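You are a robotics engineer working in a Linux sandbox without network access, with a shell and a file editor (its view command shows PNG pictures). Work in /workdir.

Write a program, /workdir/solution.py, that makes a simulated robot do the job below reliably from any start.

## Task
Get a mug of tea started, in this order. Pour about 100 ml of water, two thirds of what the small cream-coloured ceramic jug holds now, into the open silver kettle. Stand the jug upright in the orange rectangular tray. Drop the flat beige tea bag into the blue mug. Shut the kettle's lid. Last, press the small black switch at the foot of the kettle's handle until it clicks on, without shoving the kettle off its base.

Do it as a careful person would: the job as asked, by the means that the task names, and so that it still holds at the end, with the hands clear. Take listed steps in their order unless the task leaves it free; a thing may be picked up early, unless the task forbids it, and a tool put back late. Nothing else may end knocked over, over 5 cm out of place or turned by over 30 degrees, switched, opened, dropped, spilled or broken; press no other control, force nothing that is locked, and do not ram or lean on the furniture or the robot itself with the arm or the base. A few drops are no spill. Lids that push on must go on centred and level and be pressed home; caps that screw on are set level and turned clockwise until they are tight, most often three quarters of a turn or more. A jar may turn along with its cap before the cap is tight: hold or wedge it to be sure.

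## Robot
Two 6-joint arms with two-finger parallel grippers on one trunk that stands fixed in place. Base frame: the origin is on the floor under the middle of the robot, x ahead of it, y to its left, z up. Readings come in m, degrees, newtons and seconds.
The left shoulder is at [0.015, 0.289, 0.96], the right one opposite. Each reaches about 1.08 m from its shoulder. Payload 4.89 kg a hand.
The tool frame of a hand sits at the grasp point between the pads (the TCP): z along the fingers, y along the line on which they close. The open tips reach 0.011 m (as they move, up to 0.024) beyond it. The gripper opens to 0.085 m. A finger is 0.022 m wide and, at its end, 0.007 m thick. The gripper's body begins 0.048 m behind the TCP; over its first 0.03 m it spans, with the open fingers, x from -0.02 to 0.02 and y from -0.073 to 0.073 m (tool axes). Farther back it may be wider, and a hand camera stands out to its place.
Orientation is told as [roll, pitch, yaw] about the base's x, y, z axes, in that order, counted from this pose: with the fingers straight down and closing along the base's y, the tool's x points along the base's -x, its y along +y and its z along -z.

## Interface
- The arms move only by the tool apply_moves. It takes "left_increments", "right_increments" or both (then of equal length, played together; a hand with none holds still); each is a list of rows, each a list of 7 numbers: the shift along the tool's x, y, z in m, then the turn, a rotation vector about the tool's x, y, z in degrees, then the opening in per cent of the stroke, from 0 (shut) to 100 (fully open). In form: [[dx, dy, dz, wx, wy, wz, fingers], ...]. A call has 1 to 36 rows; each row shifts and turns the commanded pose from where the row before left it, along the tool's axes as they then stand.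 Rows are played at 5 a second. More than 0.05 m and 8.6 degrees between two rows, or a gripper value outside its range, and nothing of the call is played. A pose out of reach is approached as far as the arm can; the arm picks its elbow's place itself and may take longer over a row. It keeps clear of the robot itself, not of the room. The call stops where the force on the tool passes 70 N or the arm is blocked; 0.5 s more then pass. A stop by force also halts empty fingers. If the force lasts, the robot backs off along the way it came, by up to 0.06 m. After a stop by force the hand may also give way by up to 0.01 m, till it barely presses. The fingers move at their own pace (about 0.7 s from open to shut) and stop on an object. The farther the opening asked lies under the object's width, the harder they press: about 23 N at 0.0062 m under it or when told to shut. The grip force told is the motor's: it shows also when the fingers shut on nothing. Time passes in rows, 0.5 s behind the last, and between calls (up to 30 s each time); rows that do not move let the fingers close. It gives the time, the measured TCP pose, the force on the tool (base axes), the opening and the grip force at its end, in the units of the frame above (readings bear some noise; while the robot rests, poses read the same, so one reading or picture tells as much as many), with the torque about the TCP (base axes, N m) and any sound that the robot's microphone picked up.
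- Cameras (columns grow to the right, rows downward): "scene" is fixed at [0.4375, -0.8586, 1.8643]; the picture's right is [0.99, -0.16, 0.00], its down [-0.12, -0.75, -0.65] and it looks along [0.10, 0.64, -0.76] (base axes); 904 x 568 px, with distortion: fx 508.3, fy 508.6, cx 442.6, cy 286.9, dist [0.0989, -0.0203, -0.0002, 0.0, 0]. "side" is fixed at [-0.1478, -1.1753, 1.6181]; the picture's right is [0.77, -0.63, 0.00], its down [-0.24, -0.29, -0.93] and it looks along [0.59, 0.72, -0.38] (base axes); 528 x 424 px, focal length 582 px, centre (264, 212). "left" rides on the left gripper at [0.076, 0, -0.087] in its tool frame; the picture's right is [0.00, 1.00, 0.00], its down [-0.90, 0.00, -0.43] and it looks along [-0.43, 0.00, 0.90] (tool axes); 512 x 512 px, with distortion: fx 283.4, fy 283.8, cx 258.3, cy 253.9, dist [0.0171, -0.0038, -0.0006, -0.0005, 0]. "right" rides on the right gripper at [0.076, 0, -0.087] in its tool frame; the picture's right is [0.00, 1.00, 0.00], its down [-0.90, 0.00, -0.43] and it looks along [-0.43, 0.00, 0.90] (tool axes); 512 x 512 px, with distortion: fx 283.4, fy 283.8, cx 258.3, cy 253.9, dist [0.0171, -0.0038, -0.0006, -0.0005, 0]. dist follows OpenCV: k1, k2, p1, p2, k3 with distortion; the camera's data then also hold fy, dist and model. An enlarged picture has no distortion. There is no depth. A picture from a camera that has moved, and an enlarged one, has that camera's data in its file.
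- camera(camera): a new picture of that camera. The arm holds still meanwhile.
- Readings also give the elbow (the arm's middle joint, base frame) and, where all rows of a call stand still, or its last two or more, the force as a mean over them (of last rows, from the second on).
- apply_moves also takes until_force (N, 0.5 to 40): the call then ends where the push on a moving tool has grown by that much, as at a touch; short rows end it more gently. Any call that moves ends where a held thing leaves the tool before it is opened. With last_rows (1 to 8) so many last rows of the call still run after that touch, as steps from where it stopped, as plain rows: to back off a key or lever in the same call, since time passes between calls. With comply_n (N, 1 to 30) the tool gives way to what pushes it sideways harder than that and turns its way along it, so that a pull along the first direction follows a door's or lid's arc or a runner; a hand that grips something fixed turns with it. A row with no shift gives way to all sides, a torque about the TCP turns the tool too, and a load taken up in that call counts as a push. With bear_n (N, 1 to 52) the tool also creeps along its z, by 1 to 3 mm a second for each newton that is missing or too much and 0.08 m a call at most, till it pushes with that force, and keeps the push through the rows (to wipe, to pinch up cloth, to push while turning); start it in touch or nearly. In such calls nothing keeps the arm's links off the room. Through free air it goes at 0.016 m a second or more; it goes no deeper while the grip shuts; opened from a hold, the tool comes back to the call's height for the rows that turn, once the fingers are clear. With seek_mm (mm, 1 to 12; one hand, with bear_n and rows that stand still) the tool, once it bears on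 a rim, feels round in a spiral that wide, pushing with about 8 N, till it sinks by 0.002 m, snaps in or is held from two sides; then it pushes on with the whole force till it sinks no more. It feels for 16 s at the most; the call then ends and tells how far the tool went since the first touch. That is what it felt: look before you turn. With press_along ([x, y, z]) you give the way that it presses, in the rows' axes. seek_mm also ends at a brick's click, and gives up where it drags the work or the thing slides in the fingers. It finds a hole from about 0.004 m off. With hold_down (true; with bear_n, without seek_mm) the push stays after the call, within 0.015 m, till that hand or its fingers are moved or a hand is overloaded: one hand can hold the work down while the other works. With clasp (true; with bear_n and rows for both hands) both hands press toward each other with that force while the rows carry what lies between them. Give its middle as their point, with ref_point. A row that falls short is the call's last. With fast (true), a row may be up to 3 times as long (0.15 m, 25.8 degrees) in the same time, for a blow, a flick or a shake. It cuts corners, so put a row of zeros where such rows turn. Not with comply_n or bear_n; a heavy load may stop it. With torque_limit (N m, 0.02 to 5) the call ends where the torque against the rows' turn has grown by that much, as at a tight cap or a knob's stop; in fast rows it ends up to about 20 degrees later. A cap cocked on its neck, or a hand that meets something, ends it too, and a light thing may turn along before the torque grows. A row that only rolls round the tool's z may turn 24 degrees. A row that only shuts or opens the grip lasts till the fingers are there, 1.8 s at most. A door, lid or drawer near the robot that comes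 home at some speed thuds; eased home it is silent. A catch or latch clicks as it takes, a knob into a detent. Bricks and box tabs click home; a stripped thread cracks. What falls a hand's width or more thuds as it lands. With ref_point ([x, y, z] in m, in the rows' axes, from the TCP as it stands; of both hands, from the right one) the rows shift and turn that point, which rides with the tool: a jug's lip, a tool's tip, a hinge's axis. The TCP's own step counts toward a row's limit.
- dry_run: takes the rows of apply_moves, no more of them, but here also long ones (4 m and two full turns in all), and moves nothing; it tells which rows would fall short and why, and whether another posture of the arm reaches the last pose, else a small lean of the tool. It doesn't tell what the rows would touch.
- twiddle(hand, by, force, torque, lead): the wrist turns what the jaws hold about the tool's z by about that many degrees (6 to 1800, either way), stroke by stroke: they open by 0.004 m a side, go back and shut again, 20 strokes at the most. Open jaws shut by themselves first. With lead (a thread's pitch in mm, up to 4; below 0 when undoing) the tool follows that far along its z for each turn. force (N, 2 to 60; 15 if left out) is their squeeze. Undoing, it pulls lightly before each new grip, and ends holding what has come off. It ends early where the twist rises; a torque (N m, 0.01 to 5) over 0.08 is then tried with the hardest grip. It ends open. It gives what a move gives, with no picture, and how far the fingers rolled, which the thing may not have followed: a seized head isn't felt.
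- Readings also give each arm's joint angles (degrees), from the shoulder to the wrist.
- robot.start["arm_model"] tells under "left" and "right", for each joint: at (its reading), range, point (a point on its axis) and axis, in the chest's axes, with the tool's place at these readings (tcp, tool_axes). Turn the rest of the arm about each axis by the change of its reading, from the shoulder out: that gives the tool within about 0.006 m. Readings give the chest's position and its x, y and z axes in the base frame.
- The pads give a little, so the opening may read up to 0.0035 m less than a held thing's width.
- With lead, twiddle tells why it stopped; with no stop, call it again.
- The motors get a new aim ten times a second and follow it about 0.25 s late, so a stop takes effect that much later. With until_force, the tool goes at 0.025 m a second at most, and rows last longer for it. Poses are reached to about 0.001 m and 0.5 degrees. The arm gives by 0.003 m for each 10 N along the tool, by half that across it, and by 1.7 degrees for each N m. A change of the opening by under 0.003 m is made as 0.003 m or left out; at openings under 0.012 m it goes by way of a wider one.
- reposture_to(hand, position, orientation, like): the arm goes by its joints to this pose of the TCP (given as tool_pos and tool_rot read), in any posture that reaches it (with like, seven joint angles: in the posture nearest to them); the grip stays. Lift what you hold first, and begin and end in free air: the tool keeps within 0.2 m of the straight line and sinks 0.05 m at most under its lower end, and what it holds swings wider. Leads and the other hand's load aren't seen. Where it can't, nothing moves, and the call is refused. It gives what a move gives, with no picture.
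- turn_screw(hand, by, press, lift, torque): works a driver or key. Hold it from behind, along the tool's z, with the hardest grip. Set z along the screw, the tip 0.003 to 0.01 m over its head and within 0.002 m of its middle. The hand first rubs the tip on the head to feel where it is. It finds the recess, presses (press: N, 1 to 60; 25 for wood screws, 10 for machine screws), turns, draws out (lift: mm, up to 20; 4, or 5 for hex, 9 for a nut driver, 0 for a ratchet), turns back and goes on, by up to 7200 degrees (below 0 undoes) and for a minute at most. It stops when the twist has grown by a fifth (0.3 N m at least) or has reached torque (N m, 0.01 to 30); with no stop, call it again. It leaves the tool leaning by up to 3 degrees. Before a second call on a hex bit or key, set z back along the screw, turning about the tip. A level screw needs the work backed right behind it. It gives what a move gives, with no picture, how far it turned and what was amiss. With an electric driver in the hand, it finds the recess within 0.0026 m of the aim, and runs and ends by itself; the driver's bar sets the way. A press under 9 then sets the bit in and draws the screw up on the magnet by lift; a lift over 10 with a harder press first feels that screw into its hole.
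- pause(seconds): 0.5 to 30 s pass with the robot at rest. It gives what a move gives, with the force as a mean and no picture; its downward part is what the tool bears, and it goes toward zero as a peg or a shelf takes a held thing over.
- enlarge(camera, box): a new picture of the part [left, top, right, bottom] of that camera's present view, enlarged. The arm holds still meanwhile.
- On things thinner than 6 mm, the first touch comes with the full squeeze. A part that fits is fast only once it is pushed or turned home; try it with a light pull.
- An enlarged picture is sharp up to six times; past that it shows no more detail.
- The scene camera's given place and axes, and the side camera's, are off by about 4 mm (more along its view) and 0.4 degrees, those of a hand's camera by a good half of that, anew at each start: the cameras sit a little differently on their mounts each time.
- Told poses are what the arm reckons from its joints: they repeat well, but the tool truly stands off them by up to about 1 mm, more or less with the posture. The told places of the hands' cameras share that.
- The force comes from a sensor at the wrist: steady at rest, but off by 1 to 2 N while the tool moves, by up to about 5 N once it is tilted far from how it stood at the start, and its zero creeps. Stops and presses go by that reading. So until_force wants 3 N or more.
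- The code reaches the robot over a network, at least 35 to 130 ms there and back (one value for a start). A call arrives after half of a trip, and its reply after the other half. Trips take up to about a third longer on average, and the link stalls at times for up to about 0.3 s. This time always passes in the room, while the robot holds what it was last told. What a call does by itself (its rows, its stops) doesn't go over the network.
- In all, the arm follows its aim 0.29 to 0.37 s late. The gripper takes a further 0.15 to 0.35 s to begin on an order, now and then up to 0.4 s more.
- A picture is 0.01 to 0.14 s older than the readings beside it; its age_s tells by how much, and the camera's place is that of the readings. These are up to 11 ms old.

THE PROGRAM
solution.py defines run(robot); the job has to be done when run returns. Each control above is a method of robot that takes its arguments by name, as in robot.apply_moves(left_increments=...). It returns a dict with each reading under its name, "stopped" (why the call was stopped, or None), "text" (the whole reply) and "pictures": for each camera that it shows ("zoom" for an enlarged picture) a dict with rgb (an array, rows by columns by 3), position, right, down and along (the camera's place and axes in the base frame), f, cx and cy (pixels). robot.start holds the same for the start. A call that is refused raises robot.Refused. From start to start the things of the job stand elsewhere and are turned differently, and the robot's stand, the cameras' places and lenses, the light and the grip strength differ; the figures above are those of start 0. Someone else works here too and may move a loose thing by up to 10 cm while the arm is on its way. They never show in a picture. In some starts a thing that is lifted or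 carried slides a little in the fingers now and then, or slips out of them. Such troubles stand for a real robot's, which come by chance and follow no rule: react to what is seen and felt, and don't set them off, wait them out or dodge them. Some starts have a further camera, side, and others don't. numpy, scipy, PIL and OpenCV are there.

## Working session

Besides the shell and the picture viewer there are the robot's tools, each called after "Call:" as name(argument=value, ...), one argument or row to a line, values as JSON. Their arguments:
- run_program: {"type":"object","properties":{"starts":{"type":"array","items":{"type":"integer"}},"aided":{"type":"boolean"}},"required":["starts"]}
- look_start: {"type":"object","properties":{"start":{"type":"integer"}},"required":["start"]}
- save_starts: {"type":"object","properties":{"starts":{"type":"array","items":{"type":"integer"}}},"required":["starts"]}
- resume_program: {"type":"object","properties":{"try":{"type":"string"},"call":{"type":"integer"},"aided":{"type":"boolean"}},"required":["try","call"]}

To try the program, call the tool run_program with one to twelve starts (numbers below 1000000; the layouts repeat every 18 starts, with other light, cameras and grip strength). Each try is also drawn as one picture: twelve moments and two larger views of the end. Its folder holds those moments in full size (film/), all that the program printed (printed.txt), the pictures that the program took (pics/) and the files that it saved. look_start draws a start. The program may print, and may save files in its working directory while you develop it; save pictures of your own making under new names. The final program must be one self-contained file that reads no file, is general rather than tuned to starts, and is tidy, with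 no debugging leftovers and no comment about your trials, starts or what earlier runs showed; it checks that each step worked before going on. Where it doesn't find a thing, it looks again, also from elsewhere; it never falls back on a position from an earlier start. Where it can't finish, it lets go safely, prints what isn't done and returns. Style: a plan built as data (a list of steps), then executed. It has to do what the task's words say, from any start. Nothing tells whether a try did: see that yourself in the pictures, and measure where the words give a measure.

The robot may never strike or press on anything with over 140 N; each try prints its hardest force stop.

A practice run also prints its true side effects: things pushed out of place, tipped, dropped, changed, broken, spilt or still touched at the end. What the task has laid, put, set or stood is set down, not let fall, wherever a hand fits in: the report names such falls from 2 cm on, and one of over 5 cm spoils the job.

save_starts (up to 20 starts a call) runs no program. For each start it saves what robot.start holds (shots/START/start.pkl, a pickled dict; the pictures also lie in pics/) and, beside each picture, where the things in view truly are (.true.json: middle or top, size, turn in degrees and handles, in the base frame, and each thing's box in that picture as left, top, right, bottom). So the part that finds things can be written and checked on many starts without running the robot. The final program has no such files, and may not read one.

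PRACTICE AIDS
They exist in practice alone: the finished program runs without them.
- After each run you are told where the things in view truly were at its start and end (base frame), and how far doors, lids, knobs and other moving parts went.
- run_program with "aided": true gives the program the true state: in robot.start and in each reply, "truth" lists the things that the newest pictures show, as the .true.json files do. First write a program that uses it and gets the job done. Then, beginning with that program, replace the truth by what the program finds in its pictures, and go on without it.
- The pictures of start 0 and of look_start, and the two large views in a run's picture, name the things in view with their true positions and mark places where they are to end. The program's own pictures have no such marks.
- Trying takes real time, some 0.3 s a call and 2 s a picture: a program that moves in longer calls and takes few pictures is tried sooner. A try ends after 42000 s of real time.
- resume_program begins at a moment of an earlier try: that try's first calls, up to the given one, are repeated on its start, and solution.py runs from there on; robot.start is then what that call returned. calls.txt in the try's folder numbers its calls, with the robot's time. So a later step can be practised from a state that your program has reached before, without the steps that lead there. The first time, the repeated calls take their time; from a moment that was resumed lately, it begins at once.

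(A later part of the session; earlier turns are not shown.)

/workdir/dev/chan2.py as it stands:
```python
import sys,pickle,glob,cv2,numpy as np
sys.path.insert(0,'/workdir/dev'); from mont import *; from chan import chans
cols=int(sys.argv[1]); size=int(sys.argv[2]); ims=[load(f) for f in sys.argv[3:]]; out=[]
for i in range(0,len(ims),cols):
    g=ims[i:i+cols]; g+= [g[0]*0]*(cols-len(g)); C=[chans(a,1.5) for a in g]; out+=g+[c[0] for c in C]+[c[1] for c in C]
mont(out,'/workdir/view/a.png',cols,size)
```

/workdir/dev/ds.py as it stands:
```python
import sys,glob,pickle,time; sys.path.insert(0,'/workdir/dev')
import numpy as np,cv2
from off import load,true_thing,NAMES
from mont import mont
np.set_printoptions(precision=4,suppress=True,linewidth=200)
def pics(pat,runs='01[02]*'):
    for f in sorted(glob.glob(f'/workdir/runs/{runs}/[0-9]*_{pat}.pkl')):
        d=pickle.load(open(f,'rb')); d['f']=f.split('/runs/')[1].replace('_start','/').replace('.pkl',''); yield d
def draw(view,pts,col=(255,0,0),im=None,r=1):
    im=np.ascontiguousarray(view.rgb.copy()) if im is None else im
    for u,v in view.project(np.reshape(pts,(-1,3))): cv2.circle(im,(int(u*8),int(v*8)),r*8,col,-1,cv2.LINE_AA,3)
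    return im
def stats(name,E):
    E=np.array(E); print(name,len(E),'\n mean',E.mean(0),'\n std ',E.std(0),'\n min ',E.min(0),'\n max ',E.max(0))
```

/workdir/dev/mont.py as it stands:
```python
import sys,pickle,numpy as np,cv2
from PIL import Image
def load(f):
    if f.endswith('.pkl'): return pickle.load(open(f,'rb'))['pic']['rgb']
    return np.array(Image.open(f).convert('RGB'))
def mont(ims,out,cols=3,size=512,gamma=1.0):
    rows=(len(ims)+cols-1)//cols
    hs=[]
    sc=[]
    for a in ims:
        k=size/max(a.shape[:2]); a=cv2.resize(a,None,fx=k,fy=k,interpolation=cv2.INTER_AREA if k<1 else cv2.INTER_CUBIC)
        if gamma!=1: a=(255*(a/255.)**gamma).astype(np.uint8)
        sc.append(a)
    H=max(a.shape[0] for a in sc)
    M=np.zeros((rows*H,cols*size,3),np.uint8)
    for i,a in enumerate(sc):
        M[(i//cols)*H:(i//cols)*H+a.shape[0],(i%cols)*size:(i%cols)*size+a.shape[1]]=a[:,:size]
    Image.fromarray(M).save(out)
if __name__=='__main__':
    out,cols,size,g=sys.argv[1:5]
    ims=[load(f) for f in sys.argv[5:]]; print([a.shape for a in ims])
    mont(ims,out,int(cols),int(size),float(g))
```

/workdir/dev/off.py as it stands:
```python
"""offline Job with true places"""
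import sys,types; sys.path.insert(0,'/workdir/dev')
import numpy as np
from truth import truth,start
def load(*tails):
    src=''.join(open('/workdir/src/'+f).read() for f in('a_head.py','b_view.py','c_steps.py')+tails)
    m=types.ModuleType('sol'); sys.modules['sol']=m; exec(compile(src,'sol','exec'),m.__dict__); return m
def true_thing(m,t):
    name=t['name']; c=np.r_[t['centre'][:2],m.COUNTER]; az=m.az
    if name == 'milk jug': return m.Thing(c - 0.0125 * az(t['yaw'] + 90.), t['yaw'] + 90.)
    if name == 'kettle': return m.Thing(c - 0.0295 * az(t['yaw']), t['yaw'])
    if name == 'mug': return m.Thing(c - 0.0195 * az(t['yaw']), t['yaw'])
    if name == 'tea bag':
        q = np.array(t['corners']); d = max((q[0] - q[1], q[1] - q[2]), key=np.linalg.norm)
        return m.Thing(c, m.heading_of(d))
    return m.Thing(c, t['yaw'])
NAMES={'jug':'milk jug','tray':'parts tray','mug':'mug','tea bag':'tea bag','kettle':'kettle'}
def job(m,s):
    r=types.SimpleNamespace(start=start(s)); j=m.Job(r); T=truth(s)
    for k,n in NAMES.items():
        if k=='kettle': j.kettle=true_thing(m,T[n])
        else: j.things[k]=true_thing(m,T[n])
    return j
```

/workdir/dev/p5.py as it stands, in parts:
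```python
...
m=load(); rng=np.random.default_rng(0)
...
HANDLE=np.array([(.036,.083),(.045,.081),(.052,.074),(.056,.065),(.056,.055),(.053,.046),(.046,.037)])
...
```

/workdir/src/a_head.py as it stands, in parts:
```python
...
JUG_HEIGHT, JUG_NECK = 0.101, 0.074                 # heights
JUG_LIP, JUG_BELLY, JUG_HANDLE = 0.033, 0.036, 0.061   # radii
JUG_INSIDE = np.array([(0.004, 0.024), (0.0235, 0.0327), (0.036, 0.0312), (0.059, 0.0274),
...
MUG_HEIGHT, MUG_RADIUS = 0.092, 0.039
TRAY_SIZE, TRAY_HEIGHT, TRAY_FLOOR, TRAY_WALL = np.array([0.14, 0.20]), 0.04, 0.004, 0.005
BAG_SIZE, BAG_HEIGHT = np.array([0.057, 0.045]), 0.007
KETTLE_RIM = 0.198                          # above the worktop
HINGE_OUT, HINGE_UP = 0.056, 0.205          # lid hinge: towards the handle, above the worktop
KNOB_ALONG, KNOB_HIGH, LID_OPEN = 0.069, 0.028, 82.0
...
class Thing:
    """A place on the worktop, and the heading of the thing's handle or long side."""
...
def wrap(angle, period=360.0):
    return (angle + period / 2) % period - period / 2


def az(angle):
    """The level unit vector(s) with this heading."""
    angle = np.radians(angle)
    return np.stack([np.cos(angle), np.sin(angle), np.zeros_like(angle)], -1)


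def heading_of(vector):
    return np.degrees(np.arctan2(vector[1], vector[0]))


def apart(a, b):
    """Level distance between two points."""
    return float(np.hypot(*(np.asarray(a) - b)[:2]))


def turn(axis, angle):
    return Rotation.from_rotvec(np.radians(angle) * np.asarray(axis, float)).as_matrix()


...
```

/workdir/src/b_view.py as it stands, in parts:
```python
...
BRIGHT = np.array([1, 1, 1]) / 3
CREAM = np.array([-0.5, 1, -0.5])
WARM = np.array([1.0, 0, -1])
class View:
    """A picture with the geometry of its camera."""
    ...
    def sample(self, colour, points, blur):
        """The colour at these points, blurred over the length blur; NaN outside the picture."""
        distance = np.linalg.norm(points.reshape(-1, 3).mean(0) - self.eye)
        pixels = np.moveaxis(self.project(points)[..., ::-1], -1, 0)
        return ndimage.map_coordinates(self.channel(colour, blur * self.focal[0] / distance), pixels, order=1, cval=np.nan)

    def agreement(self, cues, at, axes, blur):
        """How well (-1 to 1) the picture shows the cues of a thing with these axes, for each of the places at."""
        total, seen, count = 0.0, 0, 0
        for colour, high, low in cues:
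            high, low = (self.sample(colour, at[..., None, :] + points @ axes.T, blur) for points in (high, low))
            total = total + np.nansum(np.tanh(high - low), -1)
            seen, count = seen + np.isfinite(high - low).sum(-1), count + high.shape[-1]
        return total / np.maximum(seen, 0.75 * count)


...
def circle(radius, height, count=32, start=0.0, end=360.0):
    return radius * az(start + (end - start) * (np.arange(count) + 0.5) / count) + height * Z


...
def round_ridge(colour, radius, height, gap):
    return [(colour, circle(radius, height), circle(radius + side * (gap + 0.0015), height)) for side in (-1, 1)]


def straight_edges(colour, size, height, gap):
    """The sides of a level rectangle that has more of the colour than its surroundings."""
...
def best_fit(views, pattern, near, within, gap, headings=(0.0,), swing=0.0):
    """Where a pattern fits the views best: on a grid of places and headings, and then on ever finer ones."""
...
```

```bash
cd /workdir; python3 dev/chan2.py 5 360 runs/012_start226/015_*.pkl runs/010_start204/006_*.pkl runs/012_start222/015_*.pkl runs/012_start219/015_*.pkl runs/012_start219/006_*.pkl
```

```text
(no output)
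```

View /workdir/view/a.png

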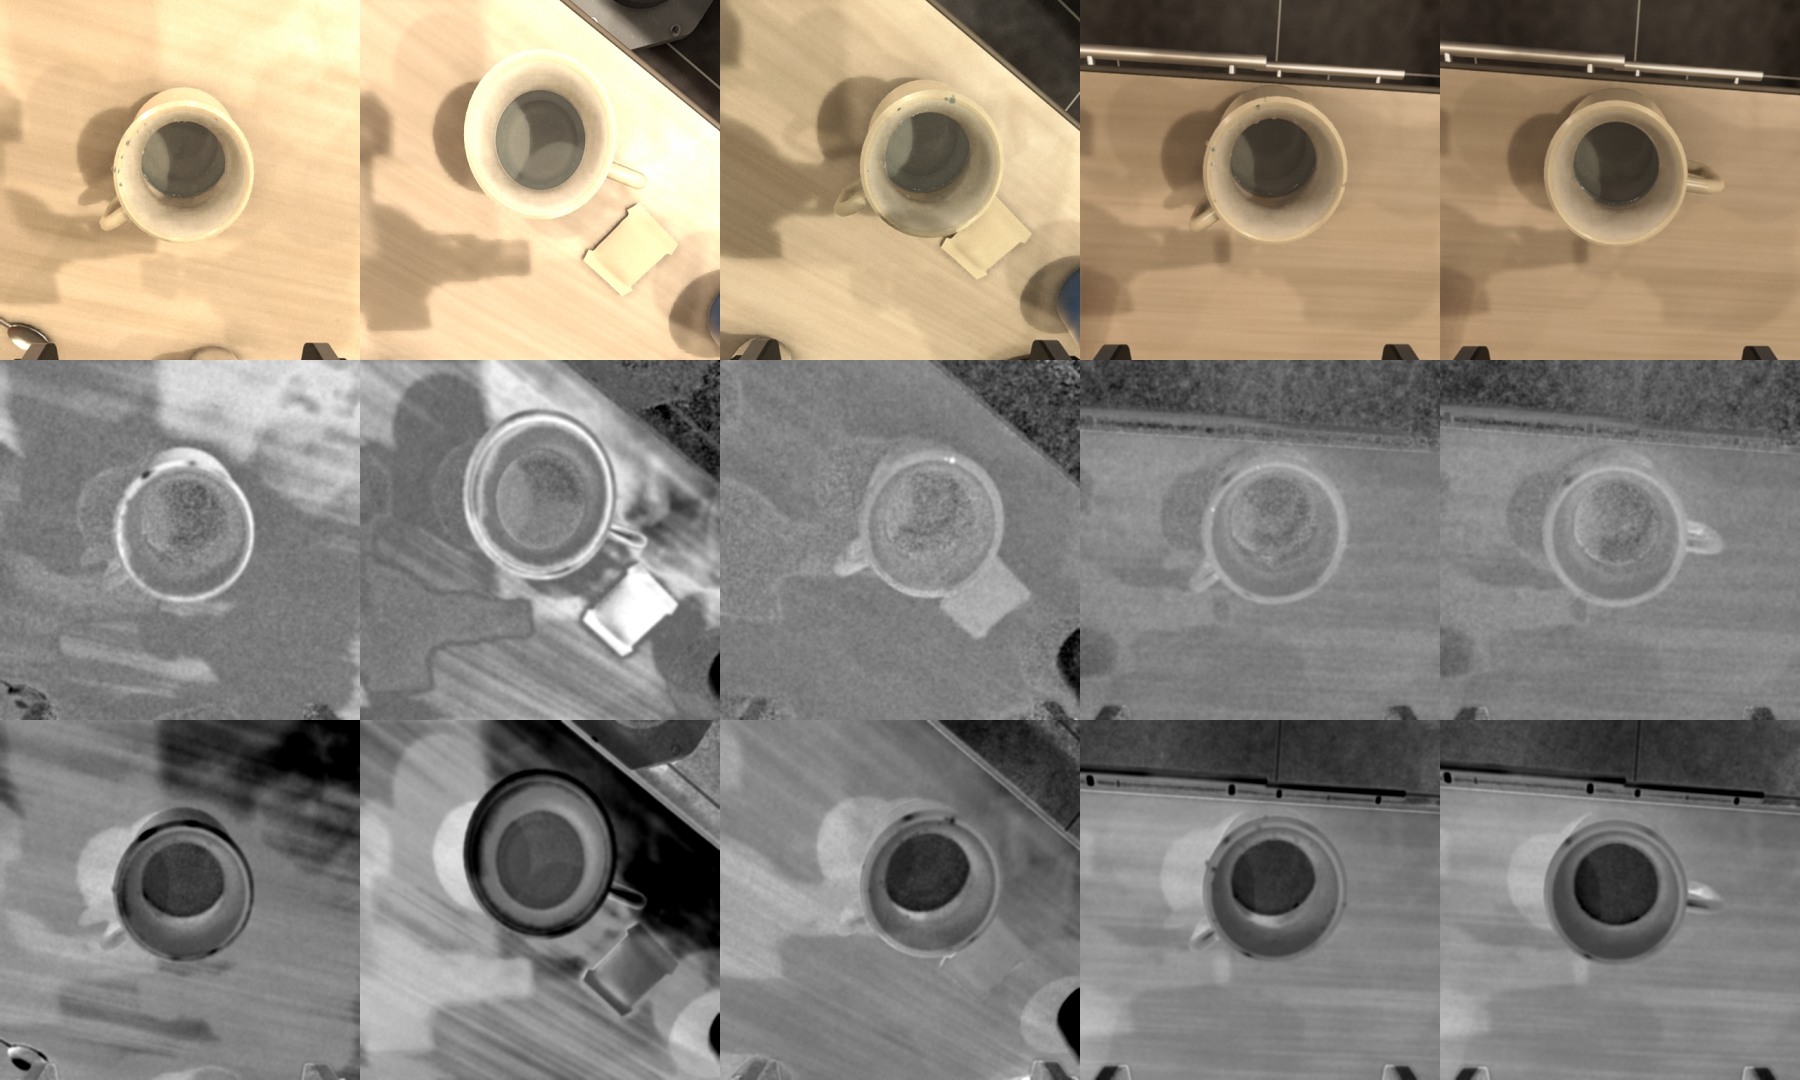

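```bash
cd /workdir/dev; cat > p6.py <<'EOF'
from p5 import *
import itertools
def handle(v,at):
    t=np.linspace(0,len(HANDLE)-1,25); r,z=(np.interp(t,np.arange(len(HANDLE)),HANDLE[:,k]) for k in(0,1))
    hs=np.arange(0,360,2.); S=[]
    for h in hs:
        P=at+r[:,None]*m.az(h)+z[:,None]*m.Z
        n=np.cross(P-v.eye,np.gradient(P,axis=0)); n/=np.linalg.norm(n,axis=1,keepdims=True)
        Q=v.eye+(P-v.eye)*((v.eye[2]-at[2]-H)/(v.eye[2]-P[:,2:]))
        ok=np.hypot(*(Q-at)[:,:2].T)>.0355
        P,n=P[ok],n[ok]; side=m.az(h+90); row=[]
        row.append([np.nanmean(np.tanh((v.sample(m.CREAM/.02,P+s*.002*side,.001)-v.sample(m.CREAM/.02,P+s*.0075*side,.001)))) for s in(-1,1)])
        for dirn in (n,side[None]):
            o=np.arange(.002,.00601,.0005)[:,None,None]
            e=[]
            for s in(-1,1):
                L=v.sample(m.BRIGHT,P+s*o*dirn,.0003)
                e.append(np.nanmean(np.tanh(np.abs(L[2:]-L[:-2]).max(0)/.08)))
            row.append(e)
        S.append(row)
    return hs,np.array(S)
import os
if not os.path.exists('p6.pkl'):
  out=[]
  for d in pics('inspect-jug_*'):
    T=d['truth']['milk jug']; t=true_thing(m,T); v=m.View(d['pic'])
    if T['foot_top_z'][0]>.922: continue
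    b=m.best_fit([v],pat,t.at,.025,.002); out.append((d['f'],t.heading,*handle(v,b.at)))
  pickle.dump(out,open('p6.pkl','wb'))
out=pickle.load(open('p6.pkl','rb'))
for name,fn in dict(c=lambda S:S[:,0].mean(1),n=lambda S:S[:,1].mean(1),s=lambda S:S[:,2].mean(1),nmin=lambda S:S[:,1].min(1),cn=lambda S:S[:,:2].mean((1,2)),cnmin=lambda S:S[:,:2].mean(1).min(1),cs=lambda S:S[:,::2].mean((1,2)),csmin=lambda S:S[:,::2].mean(1).min(1)).items():
    M=[]
    for f,th,hs,S in out:
        s=fn(S); far=np.abs(m.wrap(hs-th))>20; M.append((round(s[~far].max()-s[far].max(),2),f[4:11],round(s[~far].max(),2)))
    print(name,round(np.mean([a[0] for a in M]),2),[(float(a),b,float(c)) for a,b,c in sorted(M)[:5]])
EOF
python3 p6.py
```

```text
c 0.36 [(-0.09000000357627869, '226/015', 0.36000001430511475), (0.0, '204/006', 0.5699999928474426), (0.03999999910593033, '226/008', 0.38999998569488525), (0.07000000029802322, '222/015', 0.5299999713897705), (0.09000000357627869, '219/015', 0.3199999928474426)]
n 0.29 [(-0.029999999329447746, '222/008', 0.7699999809265137), (0.009999999776482582, '219/006', 0.8500000238418579), (0.029999999329447746, '219/008', 0.8799999952316284), (0.029999999329447746, '219/015', 0.8899999856948853), (0.07000000029802322, '217/006', 0.8500000238418579)]
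s 0.31 [(-0.0, '219/015', 0.9100000262260437), (0.009999999776482582, '219/006', 0.8700000047683716), (0.009999999776482582, '219/008', 0.8899999856948853), (0.05000000074505806, '222/008', 0.8199999928474426), (0.07000000029802322, '217/006', 0.8500000238418579)]
nmin 0.31 [(0.009999999776482582, '219/006', 0.800000011920929), (0.009999999776482582, '219/008', 0.8299999833106995), (0.029999999329447746, '219/015', 0.8600000143051147), (0.07000000029802322, '217/006', 0.8500000238418579), (0.07000000029802322, '222/008', 0.7200000286102295)]
cn 0.35 [(0.07999999821186066, '219/008', 0.6000000238418579), (0.07999999821186066, '219/015', 0.5699999928474426), (0.09000000357627869, '222/015', 0.6399999856948853), (0.14000000059604645, '222/008', 0.6700000166893005), (0.15000000596046448, '219/006', 0.6600000262260437)]
cnmin 0.37 [(0.09000000357627869, '219/015', 0.5299999713897705), (0.11999999731779099, '219/006', 0.6000000238418579), (0.11999999731779099, '219/008', 0.5799999833106995), (0.15000000596046448, '226/006', 0.4399999976158142), (0.17000000178813934, '204/006', 0.5)]
cs 0.38 [(0.07999999821186066, '219/015', 0.6000000238418579), (0.10999999940395355, '219/008', 0.6299999952316284), (0.10999999940395355, '222/015', 0.6499999761581421), (0.15000000596046448, '219/006', 0.6700000166893005), (0.20000000298023224, '207/015', 0.8600000143051147)]
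csmin 0.4 [(0.05999999865889549, '219/015', 0.5199999809265137), (0.11999999731779099, '219/008', 0.550000011920929), (0.15000000596046448, '204/006', 0.5), (0.17000000178813934, '226/006', 0.44999998807907104), (0.20999999344348907, '219/006', 0.6600000262260437)]
```

```bash
cd /workdir/dev; cat > p7.py <<'EOF'
from p5 import *
D=[]
for d in pics('inspect-jug_*'):
    T=d['truth']['milk jug']; t=true_thing(m,T); v=m.View(d['pic'])
    if T['foot_top_z'][0]<.922: D.append((d['f'],t.heading,v,m.best_fit([v],pat,t.at,.025,.002).at))
hs=np.arange(0,360,2.); Rs=np.array([m.turn(m.Z,h) for h in hs])
def run(a0,a1,i,o,c,blur):
    a=np.radians(np.linspace(a0,a1,12)); P=np.stack([.034+.023*np.sin(a),0*a,.059+.024*np.cos(a)],1); M=[]
    for f,th,v,at in D:
        g=lambda col,y,b: v.sample(col,at+np.einsum('hij,nj->hni',Rs,P+y*m.Y),b)
        C=np.array([np.tanh(g(m.CREAM/.02,s*.002,blur)-g(m.CREAM/.02,s*.0075,blur)).mean(1) for s in(-1,1)])
        E=np.array([np.tanh(np.abs(g(m.BRIGHT/c,s*i,.0003)-g(m.BRIGHT/c,s*o,.0003))).mean(1) for s in(-1,1)])
        far=np.abs(m.wrap(hs-th))>20; row=[]
        for s in ((C+E).mean(0)/2,(C+E).min(0)/2): row.append(s[~far].max()-s[far].max())
        M.append(row)
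    M=np.array(M); print((a0,a1,i,o,c,blur),M.mean(0).round(2),np.sort(M,0)[:4].T.round(2).tolist(),D[M[:,0].argmin()][0])
for a0,a1 in((30,85),(15,85),(20,70),(20,110)):
    for i,o,c in((.0028,.0052,.1),(.0033,.0050,.06),(.003,.0055,.05)): run(a0,a1,i,o,c,.001)
run(20,85,.003,.005,.08,.0005)
EOF
python3 p7.py | sed -E 's/([0-9]\.[0-9]{2})[0-9]{5,}/\1/g'
```

```text
(30, 85, 0.0028, 0.0052, 0.1, 0.001) [nan nan] [[0.09, 0.10, 0.10, 0.11], [-0.01, 0.03, 0.05, 0.07]] 010/205/013_inspect-jug_rz
(30, 85, 0.0033, 0.005, 0.06, 0.001) [nan nan] [[0.09, 0.11, 0.12, 0.12], [0.02, 0.02, 0.05, 0.07]] 010/205/013_inspect-jug_rz
(30, 85, 0.003, 0.0055, 0.05, 0.001) [nan nan] [[0.10, 0.12, 0.12, 0.14], [0.01, 0.05, 0.07, 0.09]] 010/205/013_inspect-jug_rz
(15, 85, 0.0028, 0.0052, 0.1, 0.001) [nan nan] [[0.12, 0.14, 0.14, 0.14], [0.07, 0.09, 0.14, 0.15]] 010/205/013_inspect-jug_rz
(15, 85, 0.0033, 0.005, 0.06, 0.001) [nan nan] [[0.14, 0.14, 0.15, 0.15], [0.10, 0.11, 0.15, 0.15]] 010/205/013_inspect-jug_rz
(15, 85, 0.003, 0.0055, 0.05, 0.001) [nan nan] [[0.14, 0.15, 0.15, 0.15], [0.07, 0.09, 0.10, 0.14]] 010/205/013_inspect-jug_rz
(20, 70, 0.0028, 0.0052, 0.1, 0.001) [nan nan] [[0.15, 0.17, 0.18, 0.18], [0.01, 0.10, 0.14, 0.15]] 010/205/013_inspect-jug_rz
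(20, 70, 0.0033, 0.005, 0.06, 0.001) [nan nan] [[0.17, 0.18, 0.18, 0.18], [0.09, 0.11, 0.15, 0.18]] 010/205/013_inspect-jug_rz
(20, 70, 0.003, 0.0055, 0.05, 0.001) [nan nan] [[0.15, 0.15, 0.17, 0.17], [0.05, 0.07, 0.12, 0.14]] 010/205/013_inspect-jug_rz
(20, 110, 0.0028, 0.0052, 0.1, 0.001) [nan nan] [[-0.01, 0.00, 0.01, 0.10], [-0.07, 0.0, 0.05, 0.05]] 010/205/013_inspect-jug_rz
(20, 110, 0.0033, 0.005, 0.06, 0.001) [nan nan] [[0.00, 0.02, 0.03, 0.12], [-0.00, 0.05, 0.05, 0.11]] 010/205/013_inspect-jug_rz
(20, 110, 0.003, 0.0055, 0.05, 0.001) [nan nan] [[0.02, 0.03, 0.09, 0.12], [0.03, 0.03, 0.05, 0.11]] 010/205/013_inspect-jug_rz
(20, 85, 0.003, 0.005, 0.08, 0.0005) [nan nan] [[0.11, 0.12, 0.12, 0.12], [0.07, 0.07, 0.11, 0.15]] 010/205/013_inspect-jug_rz
```

```bash
cd /workdir/dev; cat > p8.py <<'EOF'
from ds import *
from scipy import optimize
m=load(); E=[]
for d in pics('inspect-tray_*'):
    t=true_thing(m,d['truth']['parts tray']); v=m.View(d['pic'])
    def sc(p):
        at=t.at+np.r_[p[:2],0]/1000; R=m.turn(m.Z,t.heading+p[2]); eye=(v.eye-at)@R
        c,hi,lo=m.straight_edges(m.WARM/2,m.TRAY_SIZE+p[3:5]/1000,.04,.002)
        low=((eye-hi)*(lo-hi)).sum(1)>0; hi[low,2]=lo[low,2]=0
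        return -v.agreement([(c,hi,lo)],at,R,.001)
    p=np.array([0,0,0,-3,-3.]); r=optimize.minimize(sc,p,method='Nelder-Mead',options=dict(initial_simplex=np.r_[[p],p+np.eye(5)*2]))
    E.append([*r.x,-r.fun])
stats('tray',E)
E=[]
for d in pics('inspect-mug_*'):
    t=true_thing(m,d['truth']['mug']); v=m.View(d['pic'])
    def sc(p): return -v.agreement(m.round_ridge(-m.WARM/1.5,p[2]/1000,.091,.0015),t.at+np.r_[p[:2],0]/1000,np.eye(3),.0007)
    p=np.array([0,0,37.5]); r=optimize.minimize(sc,p,method='Nelder-Mead',options=dict(initial_simplex=np.r_[[p],p+np.eye(3)*2]))
    E.append([*r.x,-r.fun])
stats('mug',E)
EOF
python3 p8.py
```

```text
tray 34 
 mean [-1.1376  0.5444 -0.0231 -4.2228 -4.7538  0.4512] 
 std  [1.535  1.613  0.2696 1.3616 2.0996 0.0368] 
 min  [-4.5378 -1.8215 -0.5266 -8.0114 -7.9386  0.3908] 
 max  [ 1.2438  3.481   0.4003 -1.7054 -0.8192  0.5171]
mug 39 
 mean [ 0.4746  0.5116 38.1817  0.4356] 
 std  [5.2079 2.0305 0.469  0.0965] 
 min  [-20.2112  -3.402   37.4425   0.0238] 
 max  [ 4.6073  7.2422 39.1015  0.4787]
```

```bash
cd /workdir/dev; cat > p9.py <<'EOF'
from ds import *
m=load(); ims=[]
TUBE=np.array([(.055,1.108),(.095,1.104),(.114,1.088),(.125,1.057),(.122,1.02),(.112,.998),(.079,.969)])-(0,.92)
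for d in [x for x in pics('locate_kettle_*','012*229')][1:4]+[x for x in pics('locate_kettle_*','012*229')][4:5]:
    t=true_thing(m,d['truth']['kettle']); v=m.View(d['pic']); v.rgb=(255*(v.rgb/255)**.6).astype(np.uint8); R=m.turn(m.Z,t.heading); im=None
    for P,col in((m.circle(.0915,0,48),(255,0,0)),(m.circle(.0915,.023,48),(255,0,255)),(m.circle(.08,.035,48),(0,255,0)),(m.circle(.052,.198,36),(0,255,255)),(TUBE[:,:1]*m.X+TUBE[:,1:]*m.Z,(255,255,0))):
        im=draw(v,t.at+P@R.T,col,im,1)
    a=np.radians(82); along=np.sin(a)*m.Z-np.cos(a)*m.X; ph=np.radians(np.arange(0,360,15))[:,None]
    im=draw(v,t.at+(.056*m.X+.205*m.Z+along*(.056+.053*np.cos(ph))+.053*np.sin(ph)*m.Y)@R.T,(255,128,0),im)
    ims.append(im[:470,60:452])
mont(ims,'/workdir/view/a.png',2,900)
EOF
python3 p9.py
```

```text
(no output)
```

View /workdir/view/a.png

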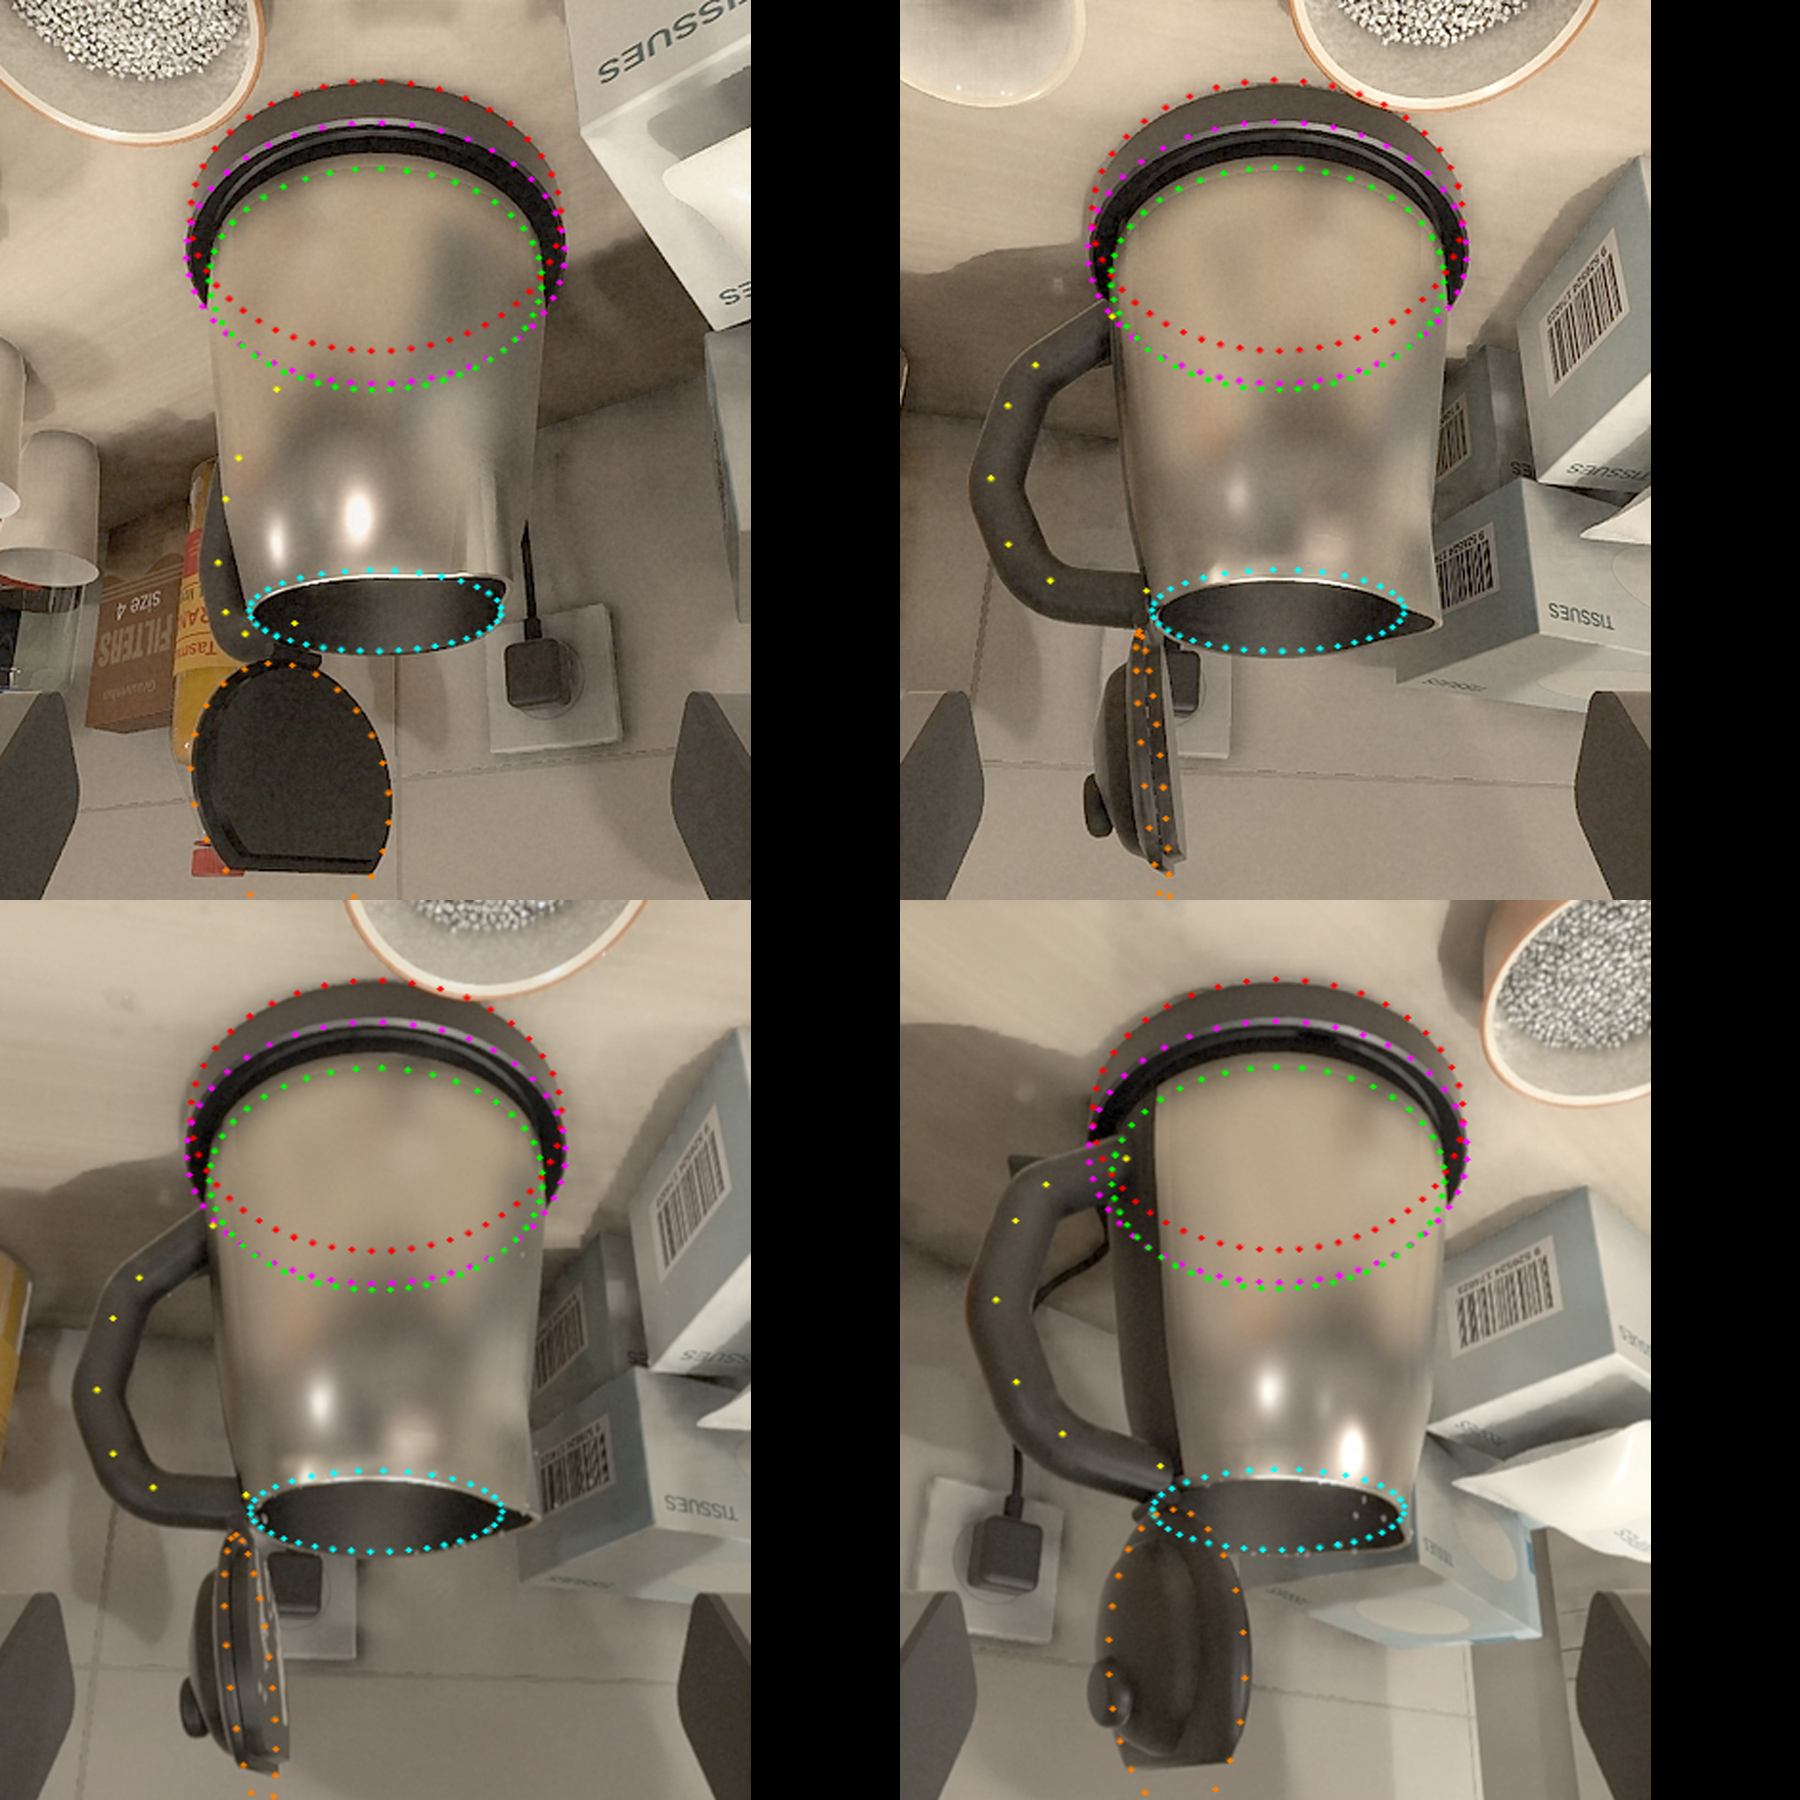

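```bash
cd /workdir/src; python3 - <<'EOF'
s=open('b_view.py').read()
s=s[:s.index('    def agreement(')]+'''    def agreement(self, cues, at, axes, blur, least=0.75):
        """How well (-1 to 1) the picture shows the cues of a thing with these axes, for each of the places at.

        Cues outside the picture count against the thing only when fewer than the share least are left.
        """
        steps = []
        for cue in cues:
            high, low = (self.sample(cue.colour, at[..., None, :] + points @ axes.T, blur) for points in (cue.high, cue.low))
            steps.append(np.abs(high - low) if cue.either_way else high - low)
        steps = np.tanh(np.concatenate(steps, -1))
        return np.nansum(steps, -1) / np.maximum(np.isfinite(steps).sum(-1), least * steps.shape[-1])


@dataclass
class Cue:
    """At each of the points high, a thing shows more of the colour than at its partner in low, by 1 or so."""
    colour: np.ndarray
    high: np.ndarray
    low: np.ndarray
    either_way: bool = False


def circle(radius, height, middle=0.0, spread=180.0):
    count = round(spread / 5)
    return radius * az(middle + spread * (2 * np.arange(count) + 1 - count) / count) + height * Z


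def round_edge(colour, radius, height, gap, *arc):
    """A level circle, or an arc of it, with more of the colour inside than outside."""
    return Cue(colour, circle(radius - gap, height, *arc), circle(radius + gap, height, *arc))


def box_outline(colour, size, height, gap, eye):
    """The outline, as seen from eye, of a low box that has more of the colour than its surroundings."""
    along = np.linspace(-0.4, 0.4, 9)[:, None]
    out = np.repeat(az(np.arange(0.0, 360, 90)), len(along), 0)
    points = (out / 2 + np.tile(along, (4, 1)) * np.cross(Z, out)) * (*size, 0)
    points[:, 2] = np.where(((eye - points) * out).sum(1) > 0, 0, height)
    return Cue(colour, points - gap * out, points + gap * out)


# A pattern gives a thing's cues, in its own axes, for a gap between their points and a place of the camera.

def rim_cues(gap):
    rim, inside, outside = (circle(JUG_RIM + side * (gap + 0.002), JUG_HEIGHT - 0.0023) for side in (0, -1, 1))
    return [Cue(CREAM / 0.02, rim, inside), Cue(CREAM / 0.02, rim, outside),
            Cue(BRIGHT / 0.1, rim, inside), Cue(BRIGHT / 0.1, rim, outside), Cue(-WARM / 0.05, rim, outside)]


def jug_pattern(gap, eye):
    return [*rim_cues(gap), round_edge(-WARM / 0.08, JUG_THROAT, JUG_NECK, gap)]


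def mug_pattern(gap, eye):
    rim, inside, outside = (circle(MUG_RADIUS - 0.001 + side * (gap + 0.0015), MUG_HEIGHT - 0.001) for side in (0, -1, 1))
    return [Cue(-WARM / 0.6, rim, inside), Cue(-WARM / 0.6, rim, outside)]


def tray_pattern(gap, eye):
    return [box_outline(WARM / 0.9, TRAY_SIZE, TRAY_HEIGHT, gap + 0.002, eye)]


def bag_pattern(gap, eye):
    """Its outline, and its middle against what lies round it, which holds for a crumpled bag too."""
    return [box_outline(CREAM / 0.02, BAG_SIZE, BAG_HEIGHT / 2, gap + 0.001, eye),
            Cue(CREAM / 0.02, circle(0.012, BAG_HEIGHT), circle(0.042, 0))]


def kettle_body(gap, eye):
    front = heading_of(eye)
    return [round_edge(-BRIGHT / 0.5, 0.0915, 0, gap, front, 75), round_edge(BRIGHT / 0.5, 0.0805, 0.029, gap, front, 75),
            round_edge(-BRIGHT / 0.5, 0.052, KETTLE_RIM + 0.001, 2.5 * gap, front, 45)]


def kettle_pattern(gap, eye):
    corners = np.insert(KETTLE_HANDLE, 1, 0, axis=1)
    line = np.linspace(corners[:-1], corners[1:], 7, axis=1)[:, 1:-1]
    aside = np.cross(line - eye, np.diff(corners, axis=0)[:, None]).reshape(-1, 3)
    line, aside = line.reshape(-1, 3), aside / np.linalg.norm(aside, axis=1, keepdims=True)
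    return kettle_body(gap, eye) + [
        Cue(-BRIGHT / 0.3, line + side * (0.012 - gap), line + side * (0.012 + gap)) for side in (aside, -aside)]


def best_fit(views, pattern, near, within, gap, headings=(0.0,), swing=0.0):
    """Where a pattern fits the views best: on a grid of places and headings, and then on ever finer ones."""
    best, step = Thing(near), gap
    for _ in range(4):
        steps = np.arange(-round(within / step), round(within / step) + 1) * step
        spots = best.at + [(x, y, 0) for x in steps for y in steps if np.hypot(x, y) < within + step / 2]
        scores = np.array([sum(view.agreement(pattern(gap, (view.eye - best.at) @ axes), spots, axes, gap / 2)
                               for view in views) for axes in (turn(Z, heading) for heading in headings)])
        i, k = np.unravel_index(scores.argmax(), scores.shape)
        best = Thing(spots[k], headings[i], scores[i, k] / len(views))
        within, step, gap = 1.5 * step, step / 2, max(gap / 2, 0.0015)
        headings, swing = best.heading + np.unique(swing * np.linspace(-1, 1, 5)), swing / 2
    return best


def handle_heading(views, at):
    """Where the jug's handle points: it is a cream stripe with sharp edges."""
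    arc = np.radians(np.linspace(20, 70, 12))[:, None]
    line = (0.034 + 0.023 * np.sin(arc)) * X + (0.059 + 0.024 * np.cos(arc)) * Z
    cues = [cue for side in (Y, -Y) for cue in (
        Cue(CREAM / 0.02, line + 0.002 * side, line + 0.0075 * side),
        Cue(BRIGHT / 0.06, line + 0.0033 * side, line + 0.005 * side, either_way=True))]
    return max(np.arange(0.0, 360, 2), key=lambda heading: sum(
        view.agreement(cues, at, turn(Z, heading), 0.0004) for view in views))
'''
open('b_view.py','w').write(s)
s=open('a_head.py').read()
s=s.replace("JUG_LIP, JUG_BELLY, JUG_HANDLE = 0.033, 0.036, 0.061   # radii","JUG_THROAT, JUG_RIM, JUG_LIP, JUG_BELLY, JUG_HANDLE = 0.022, 0.0305, 0.033, 0.036, 0.061     # radii")
s=s.replace("np.array([0.14, 0.20]), 0.04, 0.004, 0.005","np.array([0.136, 0.196]), 0.04, 0.004, 0.003")
s=s.replace("HINGE_OUT,","KETTLE_HANDLE = [(0.062, 0.187), (0.095, 0.184), (0.114, 0.168), (0.125, 0.137), (0.122, 0.1), (0.112, 0.078)]\nHINGE_OUT,",1)
open('a_head.py','w').write(s)
EOF
cd ../dev; cat > p10.py <<'EOF'
from ds import *
m=load(); rng=np.random.default_rng(0); G={}
for d in pics('locate_kettle_*'): G.setdefault((d['f'][:7],d['cam']),[]).append(d)
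E={'wide':[],'left':[],'right':[]}
for (k,cam),ds in G.items():
    t=true_thing(m,ds[0]['truth']['kettle']); V=[m.View(d['pic']) for d in ds]; near=t.at+np.r_[rng.uniform(-.01,.01,2),0]
    if cam=='left':
        t0=time.time(); b=m.best_fit(V[:1],m.kettle_body,np.array([.85,.17,.92]),.25,.005); E['wide'].append([*(b.at-t.at)[:2]*1000,b.score,time.time()-t0]); near=b.at
    t0=time.time(); b=m.best_fit(V[-2:],m.kettle_pattern,near,.025,.004,np.arange(0,360,4.),4)
    E[cam].append([*(b.at-t.at)[:2]*1000,m.wrap(b.heading-t.heading),b.score,time.time()-t0])
    if abs(E[cam][-1][2])>3: print(k,cam,np.round(E[cam][-1],2))
for k in E: stats(k,E[k])
EOF
python3 p10.py
```

```text
010/205 left [ 2.76 -2.73  4.5   0.47  0.82]
010/206 right [-4.18  2.05  4.    0.49  0.6 ]
010/207 left [ 2.63 -0.86  5.    0.49  0.59]
010/217 right [-4.51  1.45  3.5   0.56  0.6 ]
012/218 left [ 4.88 -2.36  5.5   0.5   0.61]
012/222 left [ 3.76 -5.48  5.5   0.42  0.62]
012/227 left [ 1.88 -2.23  6.    0.45  0.63]
012/229 left [ 1.38 -0.11  5.    0.51  0.63]
012/231 left [ 2.13 -2.98  6.5   0.5   0.62]
wide 18 
 mean [ 5.1334 -1.2234  0.4582  0.1062] 
 std  [12.3551  3.2485  0.0804  0.0134] 
 min  [ -4.8666 -10.3554   0.3021   0.095 ] 
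 max  [42.0084  3.3946  0.5868  0.1355]
left 18 
 mean [ 2.8834 -0.9734  2.8611  0.4914  0.6685] 
 std  [5.4526 1.9114 2.1526 0.0627 0.1135] 
 min  [-3.8666 -5.4804 -0.5     0.3883  0.591 ] 
 max  [19.0084  2.8946  6.5     0.6217  0.9607]
right 15 
 mean [-1.0917  0.5459  2.2333  0.5966  0.6243] 
 std  [2.5968 1.6876 0.8731 0.0684 0.0223] 
 min  [-5.0261 -2.6945  0.5     0.4889  0.5929] 
 max  [3.6803 3.4703 4.     0.7312 0.6709]
```

```bash
cd /workdir/dev; cat > p11.py <<'EOF'
from ds import *
from scipy import optimize
m=load(); D=[]
for d in pics('locate_kettle_*'):
    t=true_thing(m,d['truth']['kettle']); v=m.View(d['pic']); R=m.turn(m.Z,t.heading)
    if np.linalg.norm(v.eye-t.at)<.42: D.append((v,t.at,R,(v.eye-t.at)@R))
    else:
        b=m.best_fit([v],m.kettle_body,np.array([.85,.17,.92]),.25,.005)
        if m.apart(b.at,t.at)>.009: print(d['f'],b,t.at)
print(len(D),sorted({round(m.heading_of(e)) for *_,e in D}))
def opt(name,cues,p0,sel=lambda e:True,st=1):
    f=lambda p:-np.mean([v.agreement(cues(p,e),at,R,.0012) for v,at,R,e in D if sel(e)])
    r=optimize.minimize(f,p0,method='Powell',options=dict(xtol=.05,ftol=1e-3,direc=np.eye(len(p0))*.5),bounds=[(x-7,x+7) for x in p0]); print(name,r.x.round(1),round(-f(np.array(p0,float)),3),round(-r.fun,3))
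g=.0025
opt('base',lambda p,e:[m.round_edge(-m.BRIGHT/2,p[0]/1000,p[1]/1000,g,m.heading_of(e),75)],[91.5,0])
opt('foot',lambda p,e:[m.round_edge(m.BRIGHT/2,p[0]/1000,p[1]/1000,g,m.heading_of(e),75)],[80.5,29])
opt('mouth',lambda p,e:[m.round_edge(-m.BRIGHT/2,.052,p[0]/1000,2.5*g,m.heading_of(e),45)],[199])
def hd(p,e):
    m.KETTLE_HANDLE=np.reshape(p[:12],(6,2))/1000; c=m.kettle_pattern(g,e)[3:]
    for q in c: q.colour=-m.BRIGHT/1
    return c
opt('handle',hd,(np.array(m.KETTLE_HANDLE)*1000).ravel(),lambda e:m.heading_of(e)<-80 and m.heading_of(e)>-110 or -70<m.heading_of(e)<-40)
EOF
python3 p11.py
```

```text
010/202/003_locate_kettle_lz Thing(at=array([0.9612, 0.0706, 0.92  ]), heading=np.float64(0.0), score=np.float64(0.30567237658378404)) [0.9249 0.0779 0.92  ]
012/220/003_locate_kettle_lz Thing(at=array([0.9669, 0.0675, 0.92  ]), heading=np.float64(0.0), score=np.float64(0.30213470948048127)) [0.9249 0.0779 0.92  ]
0 []
base [89.8 -1.7] nan nan
foot [78.8 27.3] nan nan
mouth [197.3] nan nan
handle [ 60.3 185.3  93.3 182.3 112.3 166.3 123.3 135.3 120.3  98.3 110.3  76.3] nan nan
numpy/_core/fromnumeric.py:3860: RuntimeWarning: Mean of empty slice.
  return _methods._mean(a, axis=axis, dtype=dtype,
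numpy/_core/_methods.py:144: RuntimeWarning: invalid value encountered in scalar divide
  ret = ret.dtype.type(ret / rcount)
```

```bash
cd /workdir/dev; sed -i "s/if np.linalg.norm(v.eye-t.at)<.42:/if '003_' not in d['f']:/" p11.py; python3 p11.py; cd ..; python3 dev/mont.py view/a.png 2 600 0.7 runs/012_start220/003*.pkl runs/012_start222/003*.pkl
```

```text
010/202/003_locate_kettle_lz Thing(at=array([0.9612, 0.0706, 0.92  ]), heading=np.float64(0.0), score=np.float64(0.30567237658378404)) [0.9249 0.0779 0.92  ]
012/220/003_locate_kettle_lz Thing(at=array([0.9669, 0.0675, 0.92  ]), heading=np.float64(0.0), score=np.float64(0.30213470948048127)) [0.9249 0.0779 0.92  ]
66 [-137, -92, -87, -57]
base [89.3 -3.1] 0.254 0.259
foot [80.8 29. ] 0.385 0.386
mouth [202.4] 0.142 0.341
handle [ 69.  191.8  99.7 185.4 111.3 170.  122.8 144.  120.7 107.  112.   80.1] 0.278 0.431
[(512, 512, 3), (512, 512, 3)]
```

View /workdir/view/a.png

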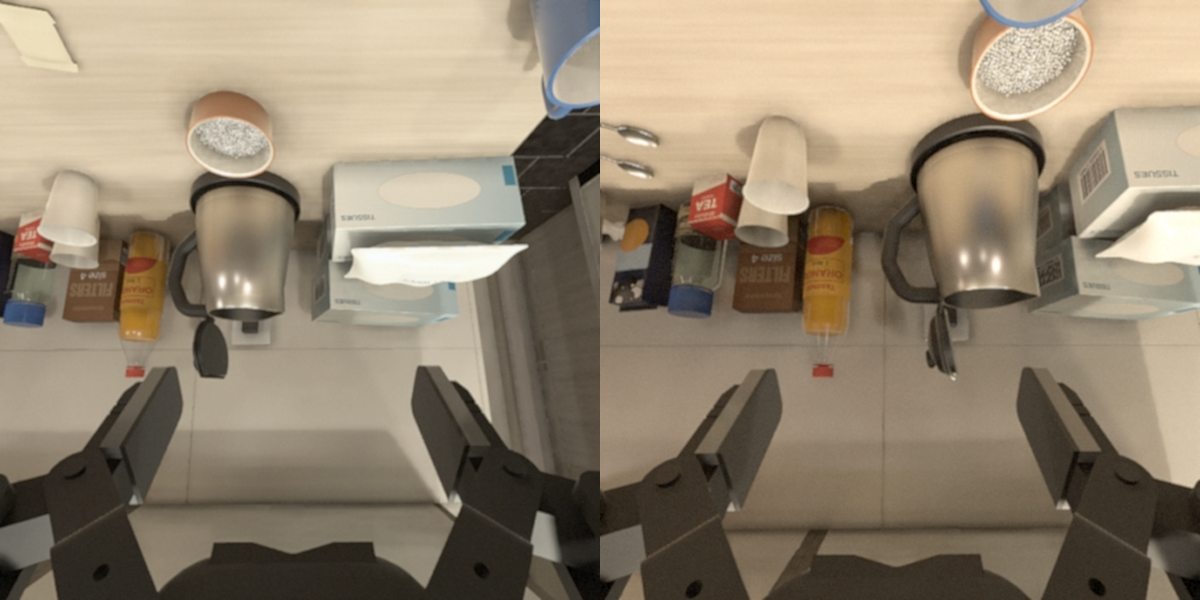

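```bash
cd /workdir/src; sed -i 's/^KETTLE_HANDLE = .*/KETTLE_HANDLE = [(0.069, 0.192), (0.0997, 0.1854), (0.1113, 0.17), (0.1228, 0.144), (0.1207, 0.107), (0.112, 0.08)]/' a_head.py; sed -i 's/0.052, KETTLE_RIM + 0.001,/0.052, KETTLE_RIM + 0.0045,/; s/0.0915, 0, gap/0.091, -0.001, gap/; s/0.0805, 0.029/0.081, 0.029/' b_view.py; cd ../dev; sed -i 's/,\[199\])/,[202.])/' p11.py; python3 p11.py; python3 p10.py
```

```text
66 [-137, -92, -87, -57]
base [89.3 -3.1] 0.254 0.259
foot [80.8 29. ] 0.385 0.386
mouth [202.4] 0.338 0.341
handle [ 71.6 191.4  99.4 185.5 110.2 171.8 121.8 147.1 122.6 114.  111.3  78.4] 0.43 0.437
wide 18 
 mean [ 1.3834 -0.5984  0.6025  0.1087] 
 std  [3.4485 1.8533 0.0912 0.0195] 
 min  [-6.1166 -3.4804  0.4028  0.0893] 
 max  [8.2584 3.3946 0.7333 0.1403]
left 18 
 mean [ 1.4667 -0.5706  0.0556  0.6223  0.698 ] 
 std  [2.9089 1.7726 0.6643 0.039  0.1263] 
 min  [-5.1166 -4.8554 -1.5     0.507   0.5823] 
 max  [6.7584 3.3946 1.     0.6755 0.8826]
right 15 
 mean [-1.7251 -0.1875  0.8333  0.7816  0.671 ] 
 std  [2.4489 1.6212 0.8097 0.0545 0.0965] 
 min  [-5.5261 -3.1945 -1.      0.6704  0.583 ] 
 max  [3.1803 2.6714 2.     0.8498 0.8873]
```

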